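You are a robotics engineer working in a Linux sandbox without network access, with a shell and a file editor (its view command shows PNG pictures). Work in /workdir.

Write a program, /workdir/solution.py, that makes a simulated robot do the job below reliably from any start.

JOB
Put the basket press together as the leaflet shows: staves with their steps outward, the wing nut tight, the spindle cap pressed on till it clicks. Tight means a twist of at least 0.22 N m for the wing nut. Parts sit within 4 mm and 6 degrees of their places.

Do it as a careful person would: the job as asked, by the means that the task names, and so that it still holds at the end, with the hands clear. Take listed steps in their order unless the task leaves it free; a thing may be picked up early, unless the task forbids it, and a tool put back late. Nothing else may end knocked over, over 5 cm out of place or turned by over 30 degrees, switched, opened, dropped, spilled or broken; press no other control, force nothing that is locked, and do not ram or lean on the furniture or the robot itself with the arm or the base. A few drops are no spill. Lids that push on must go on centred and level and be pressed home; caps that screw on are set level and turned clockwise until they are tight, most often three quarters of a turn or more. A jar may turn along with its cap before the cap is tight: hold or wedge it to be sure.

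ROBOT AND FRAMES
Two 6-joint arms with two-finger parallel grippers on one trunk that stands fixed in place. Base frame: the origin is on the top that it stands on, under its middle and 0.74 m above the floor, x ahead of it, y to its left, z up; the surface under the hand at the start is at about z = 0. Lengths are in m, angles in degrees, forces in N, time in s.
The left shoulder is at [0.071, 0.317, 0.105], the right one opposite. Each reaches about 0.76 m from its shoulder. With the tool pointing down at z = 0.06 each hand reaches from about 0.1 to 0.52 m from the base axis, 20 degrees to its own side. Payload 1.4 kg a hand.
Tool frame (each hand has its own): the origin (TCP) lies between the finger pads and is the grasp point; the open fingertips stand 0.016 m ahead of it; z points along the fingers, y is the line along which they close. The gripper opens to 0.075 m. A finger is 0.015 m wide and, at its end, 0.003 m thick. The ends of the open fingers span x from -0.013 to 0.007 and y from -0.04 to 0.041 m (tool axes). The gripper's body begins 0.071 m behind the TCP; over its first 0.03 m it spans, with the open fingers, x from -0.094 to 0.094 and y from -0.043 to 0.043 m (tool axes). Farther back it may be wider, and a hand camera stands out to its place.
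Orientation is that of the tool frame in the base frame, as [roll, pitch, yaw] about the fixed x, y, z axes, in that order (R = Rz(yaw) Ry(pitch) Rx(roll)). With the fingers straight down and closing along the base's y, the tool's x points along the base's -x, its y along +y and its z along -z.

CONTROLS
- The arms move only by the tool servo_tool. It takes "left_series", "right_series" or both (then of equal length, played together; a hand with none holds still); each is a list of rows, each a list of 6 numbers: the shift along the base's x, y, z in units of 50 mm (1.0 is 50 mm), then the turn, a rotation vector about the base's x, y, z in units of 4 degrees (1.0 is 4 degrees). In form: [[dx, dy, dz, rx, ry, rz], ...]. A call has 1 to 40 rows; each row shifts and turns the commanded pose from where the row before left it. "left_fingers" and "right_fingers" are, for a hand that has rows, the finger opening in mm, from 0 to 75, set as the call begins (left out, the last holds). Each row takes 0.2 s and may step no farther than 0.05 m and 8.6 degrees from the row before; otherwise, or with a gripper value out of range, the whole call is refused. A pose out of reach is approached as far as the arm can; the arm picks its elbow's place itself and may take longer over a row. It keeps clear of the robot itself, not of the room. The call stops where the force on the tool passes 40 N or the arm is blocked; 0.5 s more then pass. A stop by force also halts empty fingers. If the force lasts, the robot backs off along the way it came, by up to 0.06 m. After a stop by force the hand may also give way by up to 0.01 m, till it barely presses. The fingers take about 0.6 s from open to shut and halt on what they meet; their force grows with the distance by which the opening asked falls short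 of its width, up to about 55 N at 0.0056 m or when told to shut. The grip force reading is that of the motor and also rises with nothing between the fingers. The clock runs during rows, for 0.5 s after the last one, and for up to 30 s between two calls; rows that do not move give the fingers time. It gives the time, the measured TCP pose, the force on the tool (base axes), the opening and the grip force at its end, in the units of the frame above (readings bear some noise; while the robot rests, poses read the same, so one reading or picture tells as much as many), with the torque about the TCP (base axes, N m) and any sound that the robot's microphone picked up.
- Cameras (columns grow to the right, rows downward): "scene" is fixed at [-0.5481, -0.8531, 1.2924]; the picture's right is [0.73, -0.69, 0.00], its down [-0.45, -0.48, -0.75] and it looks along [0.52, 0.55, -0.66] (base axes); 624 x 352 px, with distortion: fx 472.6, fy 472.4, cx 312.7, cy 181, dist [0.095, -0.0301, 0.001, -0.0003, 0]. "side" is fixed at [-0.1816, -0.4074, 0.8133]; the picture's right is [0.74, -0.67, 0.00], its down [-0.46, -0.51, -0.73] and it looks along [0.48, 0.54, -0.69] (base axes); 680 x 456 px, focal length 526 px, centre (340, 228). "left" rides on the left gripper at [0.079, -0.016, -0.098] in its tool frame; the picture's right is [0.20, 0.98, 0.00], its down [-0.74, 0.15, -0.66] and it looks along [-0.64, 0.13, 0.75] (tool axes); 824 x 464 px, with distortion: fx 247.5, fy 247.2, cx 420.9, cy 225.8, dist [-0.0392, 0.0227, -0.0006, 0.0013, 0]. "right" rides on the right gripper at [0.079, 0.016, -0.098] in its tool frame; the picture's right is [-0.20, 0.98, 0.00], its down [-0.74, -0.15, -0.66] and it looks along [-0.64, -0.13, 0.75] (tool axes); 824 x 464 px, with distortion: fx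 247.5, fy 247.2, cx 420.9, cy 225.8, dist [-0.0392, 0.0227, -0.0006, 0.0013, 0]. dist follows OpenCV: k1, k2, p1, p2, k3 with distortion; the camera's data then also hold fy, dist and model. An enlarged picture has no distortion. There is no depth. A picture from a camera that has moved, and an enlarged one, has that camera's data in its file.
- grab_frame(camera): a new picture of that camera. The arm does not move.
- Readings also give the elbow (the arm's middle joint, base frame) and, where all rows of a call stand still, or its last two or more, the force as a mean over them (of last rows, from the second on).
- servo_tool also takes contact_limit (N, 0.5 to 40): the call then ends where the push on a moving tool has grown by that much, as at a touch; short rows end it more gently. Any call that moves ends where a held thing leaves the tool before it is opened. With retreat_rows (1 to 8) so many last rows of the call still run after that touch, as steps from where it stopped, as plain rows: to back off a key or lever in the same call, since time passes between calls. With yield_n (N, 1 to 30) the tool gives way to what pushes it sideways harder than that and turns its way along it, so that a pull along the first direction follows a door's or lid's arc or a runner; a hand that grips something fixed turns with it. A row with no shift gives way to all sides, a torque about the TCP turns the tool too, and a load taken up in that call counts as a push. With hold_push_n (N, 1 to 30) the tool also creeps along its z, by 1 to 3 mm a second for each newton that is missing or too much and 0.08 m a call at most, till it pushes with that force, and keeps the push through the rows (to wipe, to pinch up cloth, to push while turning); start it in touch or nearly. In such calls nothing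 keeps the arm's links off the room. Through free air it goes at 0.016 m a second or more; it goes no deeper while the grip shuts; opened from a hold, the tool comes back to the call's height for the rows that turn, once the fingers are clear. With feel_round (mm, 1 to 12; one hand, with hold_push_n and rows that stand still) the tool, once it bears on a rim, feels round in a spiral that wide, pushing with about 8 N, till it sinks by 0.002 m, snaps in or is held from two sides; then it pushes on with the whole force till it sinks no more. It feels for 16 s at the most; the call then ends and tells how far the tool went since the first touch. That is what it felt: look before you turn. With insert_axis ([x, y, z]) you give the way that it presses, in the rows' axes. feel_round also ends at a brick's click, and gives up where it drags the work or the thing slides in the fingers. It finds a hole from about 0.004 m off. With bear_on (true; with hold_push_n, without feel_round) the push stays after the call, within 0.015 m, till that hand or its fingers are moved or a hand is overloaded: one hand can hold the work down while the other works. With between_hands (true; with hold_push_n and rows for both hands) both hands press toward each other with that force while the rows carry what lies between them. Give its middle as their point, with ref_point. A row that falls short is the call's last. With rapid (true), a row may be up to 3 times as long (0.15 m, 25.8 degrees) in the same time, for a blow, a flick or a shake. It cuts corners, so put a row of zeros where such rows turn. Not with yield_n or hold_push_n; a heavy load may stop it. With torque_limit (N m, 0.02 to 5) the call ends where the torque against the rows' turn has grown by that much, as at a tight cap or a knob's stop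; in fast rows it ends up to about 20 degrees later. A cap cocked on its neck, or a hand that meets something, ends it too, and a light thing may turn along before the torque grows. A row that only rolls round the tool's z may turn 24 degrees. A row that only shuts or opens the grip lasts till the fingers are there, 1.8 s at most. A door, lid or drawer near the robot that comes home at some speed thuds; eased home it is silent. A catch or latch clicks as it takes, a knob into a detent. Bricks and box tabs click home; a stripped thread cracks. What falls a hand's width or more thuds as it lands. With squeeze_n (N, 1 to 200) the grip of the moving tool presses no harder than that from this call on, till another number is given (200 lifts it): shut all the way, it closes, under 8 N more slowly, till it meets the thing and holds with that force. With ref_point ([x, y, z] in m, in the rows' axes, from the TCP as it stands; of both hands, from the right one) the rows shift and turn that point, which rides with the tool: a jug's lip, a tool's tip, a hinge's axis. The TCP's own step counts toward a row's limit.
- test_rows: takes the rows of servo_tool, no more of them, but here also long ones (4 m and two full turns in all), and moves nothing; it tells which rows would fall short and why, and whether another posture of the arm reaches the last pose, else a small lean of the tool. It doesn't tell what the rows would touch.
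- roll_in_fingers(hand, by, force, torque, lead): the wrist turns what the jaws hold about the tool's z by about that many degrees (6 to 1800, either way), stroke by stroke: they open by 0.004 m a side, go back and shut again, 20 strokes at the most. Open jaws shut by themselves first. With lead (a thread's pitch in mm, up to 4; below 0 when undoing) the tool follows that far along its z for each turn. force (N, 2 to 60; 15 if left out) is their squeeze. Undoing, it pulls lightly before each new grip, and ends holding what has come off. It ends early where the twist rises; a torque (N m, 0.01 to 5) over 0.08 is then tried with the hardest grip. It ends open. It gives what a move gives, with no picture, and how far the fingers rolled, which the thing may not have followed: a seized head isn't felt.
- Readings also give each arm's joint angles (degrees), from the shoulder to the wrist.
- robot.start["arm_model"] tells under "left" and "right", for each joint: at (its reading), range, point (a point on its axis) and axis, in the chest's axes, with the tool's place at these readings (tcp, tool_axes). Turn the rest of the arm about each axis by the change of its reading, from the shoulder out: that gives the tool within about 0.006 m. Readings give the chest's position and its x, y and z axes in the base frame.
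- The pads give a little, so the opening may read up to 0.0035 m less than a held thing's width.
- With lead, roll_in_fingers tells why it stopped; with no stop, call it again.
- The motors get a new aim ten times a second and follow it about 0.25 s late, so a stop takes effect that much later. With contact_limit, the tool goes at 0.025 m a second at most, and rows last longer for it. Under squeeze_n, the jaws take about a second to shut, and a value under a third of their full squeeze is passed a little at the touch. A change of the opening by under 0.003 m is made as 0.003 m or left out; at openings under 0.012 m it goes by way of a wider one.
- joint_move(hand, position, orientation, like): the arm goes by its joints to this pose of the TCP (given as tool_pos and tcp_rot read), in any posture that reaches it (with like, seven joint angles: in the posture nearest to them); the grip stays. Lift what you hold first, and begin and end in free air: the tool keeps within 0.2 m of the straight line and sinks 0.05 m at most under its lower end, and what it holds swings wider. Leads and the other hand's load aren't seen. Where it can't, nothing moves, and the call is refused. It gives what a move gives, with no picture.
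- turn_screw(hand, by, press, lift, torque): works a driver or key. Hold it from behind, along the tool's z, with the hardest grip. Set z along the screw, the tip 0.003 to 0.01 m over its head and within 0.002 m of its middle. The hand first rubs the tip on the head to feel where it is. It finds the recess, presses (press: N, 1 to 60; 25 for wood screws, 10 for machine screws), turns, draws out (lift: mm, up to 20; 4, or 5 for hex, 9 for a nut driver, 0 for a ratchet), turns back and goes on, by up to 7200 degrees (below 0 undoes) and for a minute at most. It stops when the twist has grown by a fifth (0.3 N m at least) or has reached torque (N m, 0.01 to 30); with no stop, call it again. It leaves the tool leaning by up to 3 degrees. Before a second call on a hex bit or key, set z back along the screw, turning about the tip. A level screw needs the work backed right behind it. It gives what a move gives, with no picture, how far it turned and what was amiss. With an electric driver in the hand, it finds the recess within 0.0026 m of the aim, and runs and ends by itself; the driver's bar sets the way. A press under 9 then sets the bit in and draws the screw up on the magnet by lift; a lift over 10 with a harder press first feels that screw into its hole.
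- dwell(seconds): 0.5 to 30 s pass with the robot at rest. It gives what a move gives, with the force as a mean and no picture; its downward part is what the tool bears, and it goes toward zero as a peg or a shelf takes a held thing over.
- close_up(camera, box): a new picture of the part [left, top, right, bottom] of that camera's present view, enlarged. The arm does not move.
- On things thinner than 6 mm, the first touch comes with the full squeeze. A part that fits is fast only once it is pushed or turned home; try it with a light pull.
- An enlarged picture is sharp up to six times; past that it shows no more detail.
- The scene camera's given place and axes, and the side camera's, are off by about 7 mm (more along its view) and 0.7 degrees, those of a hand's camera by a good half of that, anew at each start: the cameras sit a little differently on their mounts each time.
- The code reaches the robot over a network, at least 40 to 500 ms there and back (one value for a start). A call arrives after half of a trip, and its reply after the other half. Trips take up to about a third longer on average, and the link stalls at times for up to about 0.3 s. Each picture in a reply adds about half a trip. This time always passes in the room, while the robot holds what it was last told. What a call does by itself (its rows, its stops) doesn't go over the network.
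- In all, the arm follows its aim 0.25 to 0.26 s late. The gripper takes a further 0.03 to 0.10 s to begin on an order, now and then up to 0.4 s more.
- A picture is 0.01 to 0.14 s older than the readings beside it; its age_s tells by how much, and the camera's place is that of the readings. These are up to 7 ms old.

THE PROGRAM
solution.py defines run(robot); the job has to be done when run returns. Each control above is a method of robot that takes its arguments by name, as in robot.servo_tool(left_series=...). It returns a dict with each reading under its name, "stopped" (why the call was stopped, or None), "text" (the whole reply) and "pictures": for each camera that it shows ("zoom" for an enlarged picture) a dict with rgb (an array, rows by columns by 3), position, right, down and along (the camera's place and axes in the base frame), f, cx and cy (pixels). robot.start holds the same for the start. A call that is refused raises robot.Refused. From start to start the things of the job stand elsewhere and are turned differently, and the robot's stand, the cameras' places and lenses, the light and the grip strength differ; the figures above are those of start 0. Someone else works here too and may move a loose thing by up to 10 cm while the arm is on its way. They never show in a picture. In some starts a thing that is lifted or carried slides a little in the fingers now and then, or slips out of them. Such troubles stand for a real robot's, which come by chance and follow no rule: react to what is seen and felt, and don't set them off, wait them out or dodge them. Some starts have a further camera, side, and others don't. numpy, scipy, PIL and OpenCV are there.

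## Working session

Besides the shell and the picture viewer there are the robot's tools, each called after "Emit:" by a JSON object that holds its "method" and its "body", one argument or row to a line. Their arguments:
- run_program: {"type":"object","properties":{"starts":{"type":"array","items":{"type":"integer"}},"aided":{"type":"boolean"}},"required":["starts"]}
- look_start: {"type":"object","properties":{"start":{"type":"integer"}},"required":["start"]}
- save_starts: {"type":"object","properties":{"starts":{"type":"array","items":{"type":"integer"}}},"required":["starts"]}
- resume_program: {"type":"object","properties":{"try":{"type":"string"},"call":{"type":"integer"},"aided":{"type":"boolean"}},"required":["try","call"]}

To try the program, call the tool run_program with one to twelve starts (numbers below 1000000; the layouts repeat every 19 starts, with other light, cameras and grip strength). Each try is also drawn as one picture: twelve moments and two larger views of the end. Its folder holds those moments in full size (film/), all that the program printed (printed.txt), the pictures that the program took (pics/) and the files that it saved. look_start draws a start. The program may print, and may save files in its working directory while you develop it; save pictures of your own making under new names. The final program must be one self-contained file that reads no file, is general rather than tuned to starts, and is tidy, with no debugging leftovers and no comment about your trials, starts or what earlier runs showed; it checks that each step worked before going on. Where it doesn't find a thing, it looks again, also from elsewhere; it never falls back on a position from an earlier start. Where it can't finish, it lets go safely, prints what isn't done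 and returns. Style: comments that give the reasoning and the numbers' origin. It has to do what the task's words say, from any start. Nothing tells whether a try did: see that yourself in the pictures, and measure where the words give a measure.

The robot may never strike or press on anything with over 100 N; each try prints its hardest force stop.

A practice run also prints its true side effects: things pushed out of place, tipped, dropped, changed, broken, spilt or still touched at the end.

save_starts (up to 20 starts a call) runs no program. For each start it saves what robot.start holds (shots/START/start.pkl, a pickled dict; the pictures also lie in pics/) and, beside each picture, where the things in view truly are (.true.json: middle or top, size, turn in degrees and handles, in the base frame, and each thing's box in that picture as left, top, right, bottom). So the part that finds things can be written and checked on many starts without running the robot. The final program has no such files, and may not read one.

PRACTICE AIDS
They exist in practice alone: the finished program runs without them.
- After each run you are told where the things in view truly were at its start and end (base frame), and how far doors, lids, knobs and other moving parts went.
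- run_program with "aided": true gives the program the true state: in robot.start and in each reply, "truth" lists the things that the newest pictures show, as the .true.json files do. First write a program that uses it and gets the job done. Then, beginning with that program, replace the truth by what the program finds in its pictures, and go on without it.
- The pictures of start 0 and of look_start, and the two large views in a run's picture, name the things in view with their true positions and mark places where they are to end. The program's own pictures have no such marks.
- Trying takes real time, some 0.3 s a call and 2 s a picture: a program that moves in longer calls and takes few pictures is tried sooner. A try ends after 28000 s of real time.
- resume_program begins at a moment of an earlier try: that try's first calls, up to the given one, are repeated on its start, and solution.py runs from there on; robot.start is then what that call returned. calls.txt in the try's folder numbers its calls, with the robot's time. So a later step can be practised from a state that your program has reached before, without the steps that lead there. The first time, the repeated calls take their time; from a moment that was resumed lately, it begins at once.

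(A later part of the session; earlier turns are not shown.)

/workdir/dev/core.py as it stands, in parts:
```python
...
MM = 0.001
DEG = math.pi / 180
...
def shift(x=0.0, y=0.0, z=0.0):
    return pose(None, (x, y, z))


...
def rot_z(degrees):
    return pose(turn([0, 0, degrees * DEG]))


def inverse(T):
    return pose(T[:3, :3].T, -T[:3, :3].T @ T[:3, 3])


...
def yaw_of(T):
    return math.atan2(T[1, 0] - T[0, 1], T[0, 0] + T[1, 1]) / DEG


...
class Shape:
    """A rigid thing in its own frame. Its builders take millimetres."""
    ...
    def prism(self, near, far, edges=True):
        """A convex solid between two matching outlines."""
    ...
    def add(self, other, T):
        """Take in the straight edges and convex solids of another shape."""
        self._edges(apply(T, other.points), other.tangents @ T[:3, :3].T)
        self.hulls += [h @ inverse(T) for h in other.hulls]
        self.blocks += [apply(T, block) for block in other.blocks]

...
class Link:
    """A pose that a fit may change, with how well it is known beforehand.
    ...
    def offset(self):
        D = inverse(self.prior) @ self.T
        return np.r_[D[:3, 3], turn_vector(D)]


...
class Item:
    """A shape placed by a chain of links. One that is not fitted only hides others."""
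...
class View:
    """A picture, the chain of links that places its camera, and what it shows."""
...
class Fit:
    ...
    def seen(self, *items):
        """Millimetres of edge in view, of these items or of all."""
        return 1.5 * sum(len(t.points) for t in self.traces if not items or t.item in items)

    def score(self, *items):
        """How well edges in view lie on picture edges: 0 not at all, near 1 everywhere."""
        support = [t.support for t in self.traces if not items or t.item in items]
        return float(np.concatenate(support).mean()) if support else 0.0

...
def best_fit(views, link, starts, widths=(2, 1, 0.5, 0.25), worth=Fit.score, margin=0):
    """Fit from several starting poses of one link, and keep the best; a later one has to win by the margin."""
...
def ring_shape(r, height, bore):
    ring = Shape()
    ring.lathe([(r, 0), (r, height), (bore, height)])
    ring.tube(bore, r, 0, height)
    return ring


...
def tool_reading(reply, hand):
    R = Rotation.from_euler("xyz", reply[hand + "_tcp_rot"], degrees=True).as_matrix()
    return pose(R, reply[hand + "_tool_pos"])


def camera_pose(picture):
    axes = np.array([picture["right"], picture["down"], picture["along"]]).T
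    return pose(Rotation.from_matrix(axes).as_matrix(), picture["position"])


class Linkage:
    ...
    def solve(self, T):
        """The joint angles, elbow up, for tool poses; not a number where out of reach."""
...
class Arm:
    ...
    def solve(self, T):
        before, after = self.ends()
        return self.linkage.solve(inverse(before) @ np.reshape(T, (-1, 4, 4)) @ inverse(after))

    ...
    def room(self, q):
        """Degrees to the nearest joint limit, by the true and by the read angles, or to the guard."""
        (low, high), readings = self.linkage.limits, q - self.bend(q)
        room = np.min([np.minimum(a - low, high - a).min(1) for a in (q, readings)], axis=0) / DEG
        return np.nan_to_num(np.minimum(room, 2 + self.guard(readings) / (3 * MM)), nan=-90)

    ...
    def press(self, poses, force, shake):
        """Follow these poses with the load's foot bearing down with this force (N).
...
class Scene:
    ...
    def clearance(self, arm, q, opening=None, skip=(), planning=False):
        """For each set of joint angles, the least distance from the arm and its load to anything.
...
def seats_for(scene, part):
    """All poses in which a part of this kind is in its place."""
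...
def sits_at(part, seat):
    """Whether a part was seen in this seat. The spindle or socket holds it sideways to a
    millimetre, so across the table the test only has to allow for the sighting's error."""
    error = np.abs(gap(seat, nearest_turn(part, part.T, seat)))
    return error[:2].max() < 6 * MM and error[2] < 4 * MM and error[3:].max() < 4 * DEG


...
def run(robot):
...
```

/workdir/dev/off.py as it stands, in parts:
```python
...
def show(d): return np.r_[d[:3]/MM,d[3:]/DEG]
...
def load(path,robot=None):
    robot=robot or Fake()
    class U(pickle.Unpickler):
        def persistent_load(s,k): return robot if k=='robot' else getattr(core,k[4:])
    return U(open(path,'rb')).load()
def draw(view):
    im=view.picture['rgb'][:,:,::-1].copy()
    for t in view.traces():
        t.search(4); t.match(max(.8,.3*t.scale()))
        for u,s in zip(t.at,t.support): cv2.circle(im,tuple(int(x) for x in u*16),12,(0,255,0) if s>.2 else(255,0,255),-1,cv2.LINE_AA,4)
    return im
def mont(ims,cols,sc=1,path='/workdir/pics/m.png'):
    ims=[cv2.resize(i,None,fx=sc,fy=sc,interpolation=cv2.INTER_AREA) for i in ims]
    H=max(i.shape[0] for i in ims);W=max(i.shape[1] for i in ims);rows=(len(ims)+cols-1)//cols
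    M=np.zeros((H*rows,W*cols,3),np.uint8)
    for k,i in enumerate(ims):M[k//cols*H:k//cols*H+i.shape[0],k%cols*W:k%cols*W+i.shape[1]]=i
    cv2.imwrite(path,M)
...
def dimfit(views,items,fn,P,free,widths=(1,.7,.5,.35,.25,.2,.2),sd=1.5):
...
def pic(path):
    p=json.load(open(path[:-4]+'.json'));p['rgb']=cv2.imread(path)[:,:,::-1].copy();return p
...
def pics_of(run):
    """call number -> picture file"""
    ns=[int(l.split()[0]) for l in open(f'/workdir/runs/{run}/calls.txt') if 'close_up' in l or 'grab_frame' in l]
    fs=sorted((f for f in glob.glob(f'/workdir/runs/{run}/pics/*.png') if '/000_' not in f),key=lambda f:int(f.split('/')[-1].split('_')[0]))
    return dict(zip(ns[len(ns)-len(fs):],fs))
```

View /workdir/pics/m.png

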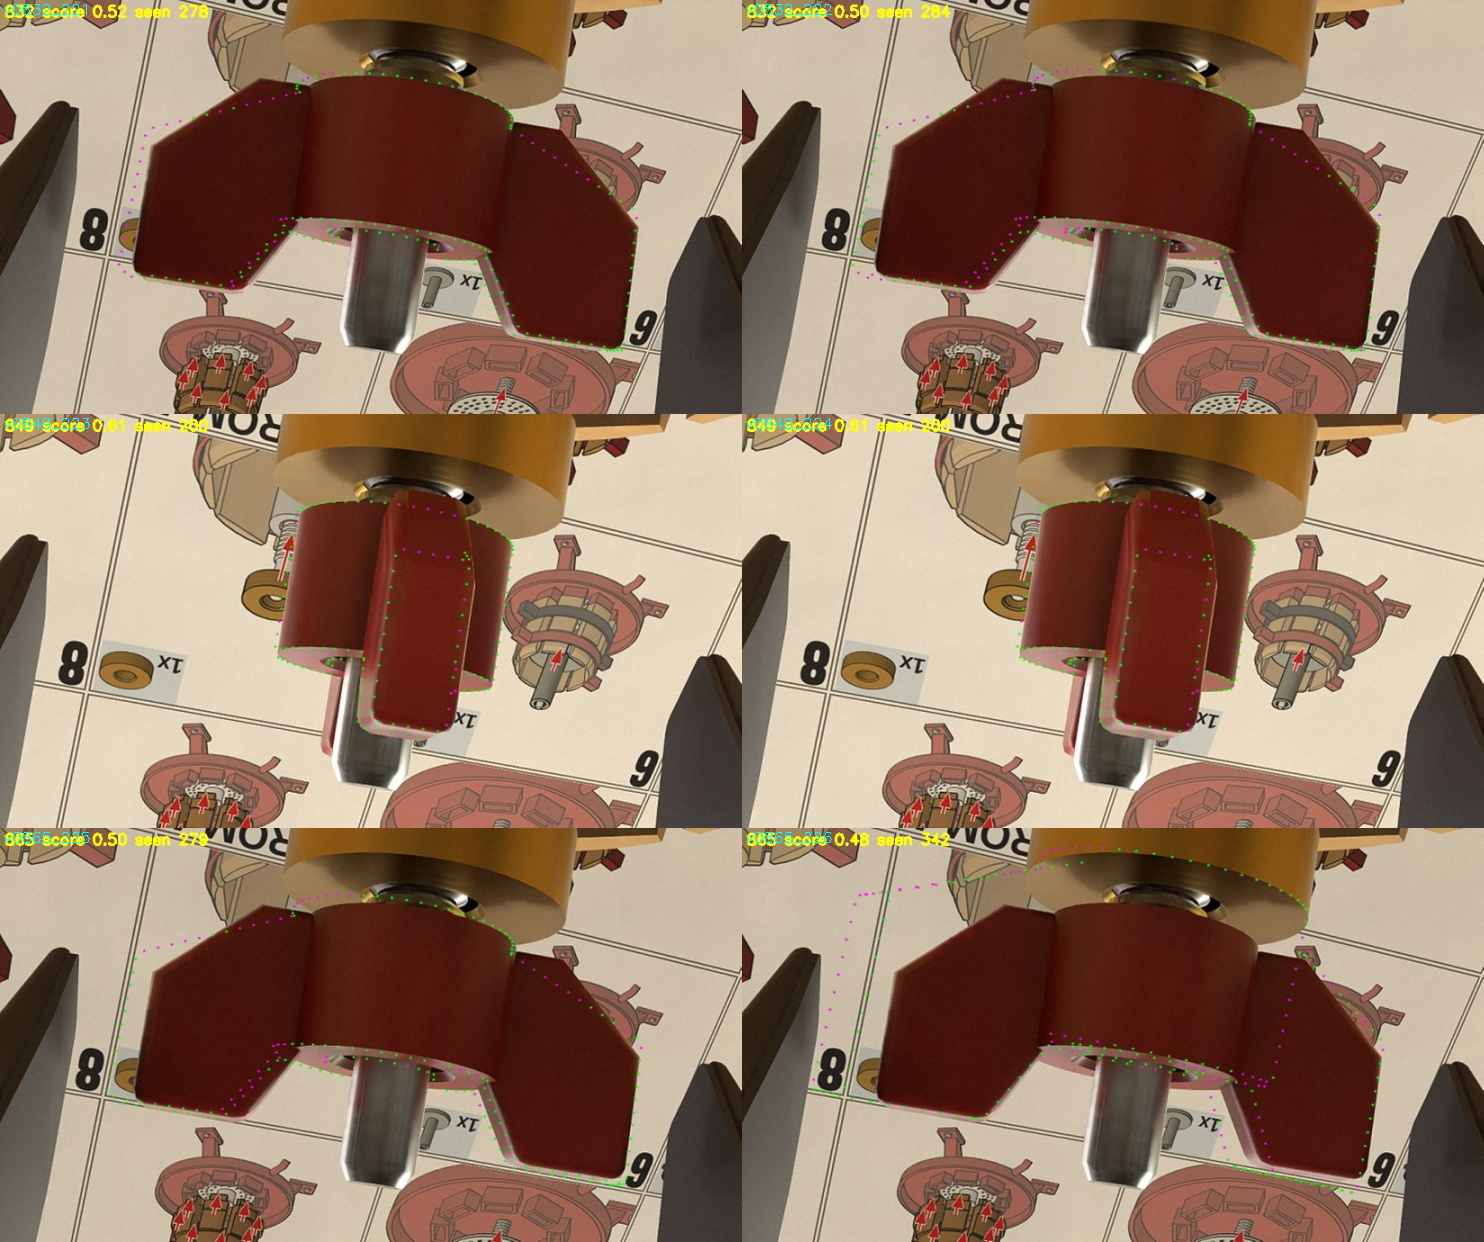

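```bash
cd /workdir/dev; ls ../runs/037_start11/state*; cat > q4.py <<'E'
from off import *
def lean(G): return -math.degrees(math.asin(np.clip(G[2,0],-1,1)))
sc=load(glob.glob('/workdir/runs/037_start11/state_stave_404.pkl')[0])
st=[p for p in sc.parts if p.name=='stave'];seats=seats_for(sc,st[0])
p=[p for p in st if not any(sits_at(p,S) for S in seats)][0];S=[S for S in seats if not any(sits_at(q,S) for q in st)][0]
print(p.T[:3,3],yaw_of(p.T),S[:3,3],yaw_of(S),sc.left.errors[:10]/DEG)
for arm in sc.arms:
  for g in p.grips:
    o=f'{arm.hand[0]} {lean(g.T):.0f} {np.sign(g.T[1,2]):.0f} '
    for T in (p.T,shift(z=.012)@p.T,S,shift(z=.024)@S):
        q=arm.solve(T@g.T);r=arm.room(q)[0]
        o+=f'| r{r:.0f} c{sc.clearance(arm,q,.016,[p],True)[0]/MM if r>-50 else 0:.1f} {np.round(q[0]/DEG) if T is p.T or T is S else ""}'
    print(o)
E
python3 q4.py
```

```text
../runs/037_start11/state_cal_68.pkl
../runs/037_start11/state_drainplate_101.pkl
../runs/037_start11/state_drainplate_147.pkl
../runs/037_start11/state_stave_147.pkl
../runs/037_start11/state_stave_179.pkl
../runs/037_start11/state_stave_213.pkl
../runs/037_start11/state_stave_239.pkl
../runs/037_start11/state_stave_265.pkl
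../runs/037_start11/state_stave_296.pkl
../runs/037_start11/state_stave_330.pkl
../runs/037_start11/state_stave_371.pkl
../runs/037_start11/state_stave_404.pkl
../runs/037_start11/state_stave_406.pkl
../runs/037_start11/state_stave_414.pkl
../runs/037_start11/state_stave_422.pkl
../runs/037_start11/state_stave_430.pkl
../runs/037_start11/state_stave_438.pkl
../runs/037_start11/state_stave_446.pkl
../runs/037_start11/state_stave_454.pkl
../runs/037_start11/state_stave_462.pkl
../runs/037_start11/state_stave_470.pkl
[0.48 0.36 0.01] 2.8200500865462996 [0.4  0.15 0.04] 0.13723088655352536 [-0.   -1.03 -0.52 -3.65 -1.18 -0.98  3.2   0.69  3.02  4.95]
l 10 1 | r-1 c30.0 [  9.  42.  40.  99. -10. -83.]| r-4 c30.0 | r-2 c2.2 [ -20.   25.   58.  100.   -9. -111.]| r-8 c7.5 
l 10 -1 | r-3 c30.0 [  6.  42.  39. 101.  10.  93.]| r-6 c30.0 | r6 c3.4 [-24.  26.  58.  92.  10.  65.]| r-0 c9.8 
l 15 1 | r-1 c30.0 [  7.  41.  40.  99. -15. -85.]| r-4 c30.0 | r-5 c2.7 [ -23.   28.   55.  103.  -14. -113.]| r-12 c7.0 
l 15 -1 | r-4 c30.0 [  8.  43.  38. 102.  15.  95.]| r-8 c30.0 | r8 c3.5 [-22.  24.  61.  90.  14.  67.]| r2 c10.2 
l 20 1 | r-1 c30.0 [  5.  41.  41.  99. -20. -87.]| r-4 c30.0 | r-9 c3.3 [ -25.   30.   51.  107.  -18. -116.]| r-16 c7.4 
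l 20 -1 | r-6 c30.0 [ 10.  44.  36. 104.  20.  97.]| r-10 c30.0 | r10 c6.1 [-20.  22.  63.  88.  19.  69.]| r5 c9.7 
l 25 1 | r-1 c30.0 [  3.  41.  41.  99. -25. -89.]| r-4 c30.0 | r-14 c4.0 [ -27.   33.   47.  112.  -22. -119.]| r-20 c7.5 
l 25 -1 | r-8 c30.0 [ 12.  45.  34. 106.  25. 100.]| r-12 c30.0 | r13 c6.1 [-18.  20.  66.  86.  24.  70.]| r7 c9.3 
l 30 1 | r-1 c30.0 [  1.  41.  42.  99. -30. -92.]| r-5 c30.0 | r-18 c4.7 [ -29.   37.   43.  116.  -26. -122.]| r-25 c8.4 
l 30 -1 | r-11 c30.0 [ 14.  47.  32. 109.  30. 102.]| r-15 c30.0 | r15 c4.9 [-15.  19.  69.  84.  29.  72.]| r9 c9.0 
l 36 1 | r-2 c30.0 [ -1.  42.  42. 100. -36. -95.]| r-6 c30.0 | r-24 c5.5 [ -31.   41.   37.  122.  -30. -126.]| r-32 c8.1 
l 36 -1 | r-14 c30.0 [ 16.  49.  29. 112.  35. 106.]| r-18 c30.0 | r17 c3.5 [-13.  18.  72.  82.  35.  74.]| r11 c9.8 
r 10 1 | r-90 c0.0 [ 59.  nan  nan  nan  -7. -33.]| r-90 c0.0 | r-90 c0.0 [ 55.  nan  nan  nan  -6. -35.]| r-90 c0.0 
r 10 -1 | r-90 c0.0 [ 57.  nan  nan  nan   4. 145.]| r-90 c0.0 | r-90 c0.0 [ 53.  nan  nan  nan   5. 143.]| r-90 c0.0 
r 15 1 | r-90 c0.0 [ 58.  nan  nan  nan -10. -33.]| r-90 c0.0 | r-90 c0.0 [ 54.  nan  nan  nan  -9. -35.]| r-90 c0.0 
r 15 -1 | r-90 c0.0 [ 58.  nan  nan  nan   7. 146.]| r-90 c0.0 | r-90 c0.0 [ 54.  nan  nan  nan   8. 145.]| r-90 c0.0 
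r 20 1 | r-90 c0.0 [ 57.  nan  nan  nan -13. -33.]| r-90 c0.0 | r-90 c0.0 [ 53.  nan  nan  nan -12. -35.]| r-90 c0.0 
r 20 -1 | r-90 c0.0 [ 59.  nan  nan  nan   9. 147.]| r-90 c0.0 | r-90 c0.0 [ 55.  nan  nan  nan  10. 146.]| r-90 c0.0 
r 25 1 | r-90 c0.0 [ 57.  nan  nan  nan -16. -33.]| r-90 c0.0 | r-90 c0.0 [ 52.  nan  nan  nan -15. -35.]| r-90 c0.0 
r 25 -1 | r-90 c0.0 [ 59.  nan  nan  nan  12. 148.]| r-90 c0.0 | r-90 c0.0 [ 56.  nan  nan  nan  13. 148.]| r-90 c0.0 
r 30 1 | r-90 c0.0 [ 56.  nan  nan  nan -19. -32.]| r-90 c0.0 | r-90 c0.0 [ 51.  nan  nan  nan -19. -35.]| r-90 c0.0 
r 30 -1 | r-90 c0.0 [ 60.  nan  nan  nan  14. 150.]| r-90 c0.0 | r-90 c0.0 [ 57.  nan  nan  nan  15. 150.]| r-90 c0.0 
r 36 1 | r-90 c0.0 [ 55.  nan  nan  nan -22. -31.]| r-90 c0.0 | r-4 c5.5 [ 50.  52.  17.  81. -23. -34.]| r-90 c0.0 
r 36 -1 | r-90 c0.0 [ 60.  nan  nan  nan  16. 152.]| r-90 c0.0 | r-90 c0.0 [ 58.  nan  nan  nan  17. 153.]| r-90 c0.0 
```

```bash
cd /workdir; grep -n "slipped in" -B4 -A9 runs/037_start7/printed.txt | grep -v Beginning | cut -c1-170; grep -n "slipped in" -A8 runs/037_start12/printed.txt | cut -c1-170|head -12; awk '$1>=268 && $1<=280 || $1>=424 && $1<=436' runs/037_start7/calls.txt | tr '\n' ';'; echo;  awk '$1>=655 && $1<=668' runs/037_start12/calls.txt | tr '\n' ';'; grep -l "left the tool" runs/*/printed.txt | tr '\n' ' '
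```

```text
137-[265 616s] plan stave left lean 36 strain 0.9 drop 0 yaws 179 45  cpu 116
138-  inspect stave 0.68 507 [ 2.25  1.9   0.08 -0.   -1.73 -0.2 ]
139-  gripped stave 7.5 [-0.15  0.36  0.13  0.2  -0.16  0.14]
140-  [276] stopped: stopped in row 9 (left hand): the held thing left the tool; the commanded pose is now the measured one
141:  [276] TROUBLE the stave slipped in the fingers
143-saved stave 279
144-  on press stave 0.17 458 [334.14 327.21   6.45]
145-  on press stave 0.1 465 [326.63 388.26   7.3 ]
146-  on press stave 0.16 508 [332.18 336.72   7.15]
147- view 0 left [182.7  257.76 260.25]
148-  spot stave 0.59 285 [223.07 323.35   6.66] 60 85 True
149-[298 672s] plan stave left lean 25 strain 1.0 drop 0 yaws -1 -90  cpu 129
150-  inspect stave 0.62 384 [ 1.2   1.02 -0.39  0.46  0.46  0.07]
151-  gripped stave 7.5 [ 1.08  0.15 -0.43 -0.02 -0.31  0.21]
--
232-[420 984s] plan stave left lean 60 strain 6.3 drop 0 yaws 60 -1 STAGE [399.22 454.35   7.05] tilt 1 cpu 148
233-  inspect stave 0.5 318 [ 0.2   1.65 -0.17  0.71 -0.02  0.41]
234-  gripped stave 30.1 [ 0.08  0.35  0.97  0.06 -0.26 -0.06]
235-  [432] stopped: stopped in row 8 (left hand): the held thing left the tool; the commanded pose is now the measured one
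236:  [432] TROUBLE the stave slipped in the fingers
238-saved stave 435
239-  on press stave 0.09 555 [323.11 336.68   8.11]
240-  on press stave 0.13 556 [326.75 336.13   6.94]
241-  on press stave 0.09 556 [331.13 330.05   7.17]
242- view 0 left [100.23 431.14 233.9 ]
243-  spot stave 0.66 426 [253.15 358.3    7.31] -128 96 True
244-  [451] TROUBLE no hand can take the stave to its seat
246-saved stave 453
--
309-  [596] TROUBLE no hand can take the stave to its seat
311-  [598] TROUBLE it did not work in 18 rounds
312-Stopping, since it did not work in 18 rounds. Not done: fitting the staves, fitting the wide hoop, fitting the narrow hoop, fitting the press plate, fitting the thrus
313:                                                                                                                                                                      
363:  [665] TROUBLE the wing nut slipped in the fingers
364:Beginning again, since the wing nut slipped in the fingers
365-saved wingnut 668
366- view 0 left [152.5  511.69 293.25]
367-  spot wing nut 0.58 381 [254.52 429.22  12.71] 68 0 True
368-[672 1530s] plan wing nut left lean 35 strain 0.9 drop 0 yaws 68 -30  cpu 202
369-  inspect wing nut 0.56 354 [-1.65 -2.38  0.96 -1.17  0.3   0.52]
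370-  gripped wing nut 23.4 [ 0.26 -0.67 -0.01 -0.13 -0.14 -0.2 ]
371-  load 0.56 [-0.7  -0.61 -1.42 -0.14  0.52  0.11] 0.57 [-0.35 -0.69 -1.88 -0.28  0.66  0.09]
372-  base 0.6 86 [ 0.22  0.76 -0.15 -0.04 -0.02  0.01]
--
501:                                                                                                                                                                      
268 625.0 s servo_tool;269 625.3 s close_up;270 626.0 s test_rows;271 630.7 s servo_tool;272 634.5 s servo_tool;273 636.4 s servo_tool;274 641.5 s servo_tool;275 642.3 s test_rows;276 644.6 s servo_tool;277 646.4 s servo_tool;278 646.6 s test_rows;279 649.3 s servo_tool;280 649.6 s test_rows;424 991.4 s close_up;425 992.1 s test_rows;426 996.6 s servo_tool;427 999.9 s servo_tool;428 1003.7 s servo_tool;429 1005.6 s servo_tool;430 1010.7 s servo_tool;431 1011.2 s test_rows;432 1013.2 s servo_tool;433 1015.0 s servo_tool;434 1015.2 s test_rows;435 1017.9 s servo_tool;436 1018.2 s test_rows;
655 1492.5 s test_rows;656 1496.8 s servo_tool;657 1500.0 s servo_tool;658 1503.6 s servo_tool;659 1506.8 s servo_tool;660 1510.0 s servo_tool;661 1513.2 s servo_tool;662 1515.0 s servo_tool;663 1519.7 s servo_tool;664 1520.0 s test_rows;665 1521.9 s servo_tool;666 1523.5 s servo_tool;667 1523.6 s test_rows;668 1526.0 s servo_tool;runs/026_start0/printed.txt runs/028_start17/printed.txt runs/028_start6/printed.txt runs/031_start16/printed.txt runs/032_start4/printed.txt runs/032_start6/printed.txt runs/032_start7/printed.txt runs/037_start12/printed.txt runs/037_start7/printed.txt 
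```

```bash
cd /workdir/dev; cat > n2.py <<'E'
from off import *
def nut(k=16.5,z0=.5,b=9.5,R=28.3,R2=28.5,top=24.1,c=16.8,d=11.5,h=15.8,r=12.5,t=3.4):
    nut, wing = ring_shape(r, h, 6.5), Shape()
    outline = [(11.4, z0),(k,z0), (R, b), (R2, top), (c, top), (d, 15.8)]
    wing.prism(*([(x, y, z) for x, z in outline] for y in (-t, t)))
    for yaw in (0, 180): nut.add(wing, rot_z(yaw))
    return nut
def setat(arm,p,run):
    st=pickle.load(open(f'/workdir/shots/{run.split("start")[1]}/start.pkl','rb'));nom=inverse(tool_reading(st,arm.hand))@camera_pose(st['pictures'][arm.hand])
    arm.reading=arm.command=arm.linkage.solve((camera_pose(p)@inverse(nom))[None])[0]
if __name__=='__main__':
  views=[];items=[]
  for run,n in(('037_start16',3),('037_start1',3),('037_start9',2),('037_start18',2)):
    f=sorted(glob.glob(f'/workdir/runs/{run}/state_screw*'))[0];sc=load(f);k0=int(f.split('_')[-1][:-4]);P=pics_of(run);arm=sc.left;arm.opening=.075
    for k in [k for k in sorted(P) if k>k0][4:4+n]:
        p=pic(P[k]);setat(arm,p,run)
        link=Link(shift(*sc.press.T[:2,3],.1645),(2,2,2,1,1,30));it=Item(nut(),link)
        v=View(p,[Link(arm.T@arm.mount)],[it,Item(sc.press.shape,Link(sc.press.T),fitted=False,margin=.5*MM)])
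        fit=best_fit([v],link,[link.T@shift(z=z*MM)@rot_z(a) for a in range(0,180,10) for z in(-1.5,1.5)]);print(run,k,round(fit.score(),2),fit.seen(),show(link.offset()))
        views.append(v);items.append(it)
  P=dict(k=16.5,z0=.5,b=9.5,R=28.3,R2=28.5,top=24.1,c=16.8,d=11.5,h=15.8,r=12.5,t=3.4)
  f=dimfit(views,items,nut,P,['k','z0','b','R','R2','top','c','d','h','t'],widths=(.7,.5,.35,.25,.2,.2,.2));print(f.score())
  for it in items: print(show(it.chain[0].offset()),round(f.score(it),2))
  mont([draw(v) for v in views[:6]],2,.9)
E
python3 n2.py
```

```text
037_start16 697 0.67 295.5 [-2.67 -0.99  0.17 -0.17  0.62 96.65]
037_start16 714 0.63 241.5 [-1.16 -0.71 -0.55 -0.18  0.57 13.04]
037_start16 732 0.65 292.5 [-2.93 -1.09 -0.51  0.01  0.34 95.52]
037_start1 677 0.58 235.5 [-0.93 -0.87 -0.96  0.1   0.53 17.51]
037_start1 693 0.64 294.0 [ -3.06  -1.33  -0.94  -0.31   0.59 100.13]
037_start1 708 0.59 237.0 [-0.6  -0.5  -1.73 -0.17  0.16 19.62]
037_start9 725 0.66 292.5 [-2.61 -0.79 -1.4  -0.87  0.75 98.51]
037_start9 740 0.61 226.5 [-0.54 -0.18 -2.    0.04 -0.37 12.92]
037_start18 691 0.58 238.5 [-0.97 -0.04 -0.7  -0.13  0.25 20.27]
037_start18 707 0.62 310.5 [ -3.12  -1.1   -0.66  -0.29   0.28 100.8 ]
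k=17.74(0.15), z0=0.37(0.08), b=10.30(0.12), R=28.64(0.12), R2=28.57(0.12), top=24.95(0.09), c=16.25(0.10), d=11.09(0.09), h=16.00(0.07), t=3.80(0.03)
0.7548374138650552
[  0.13  -0.31  -0.57  -0.04   0.04 101.07] 0.82
[-0.04 -0.39 -0.93 -0.09  0.05 11.97] 0.74
[  0.13  -0.39  -1.36   0.    -0.06 100.34] 0.81
[ 0.02 -0.54 -1.29  0.08 -0.32 16.58] 0.72
[ -0.01  -0.35  -1.78  -0.09  -0.2  105.49] 0.77
[-0.08 -0.29 -1.96 -0.01 -0.43 18.61] 0.73
[ -0.34  -0.05  -2.03  -0.24  -0.01 100.86] 0.76
[-0.36 -0.17 -2.18 -0.09 -0.24 11.97] 0.71
[-0.65  0.08 -0.89  0.07 -0.18 19.29] 0.71
[ -0.52  -0.11  -1.39   0.01  -0.42 105.03] 0.76
```

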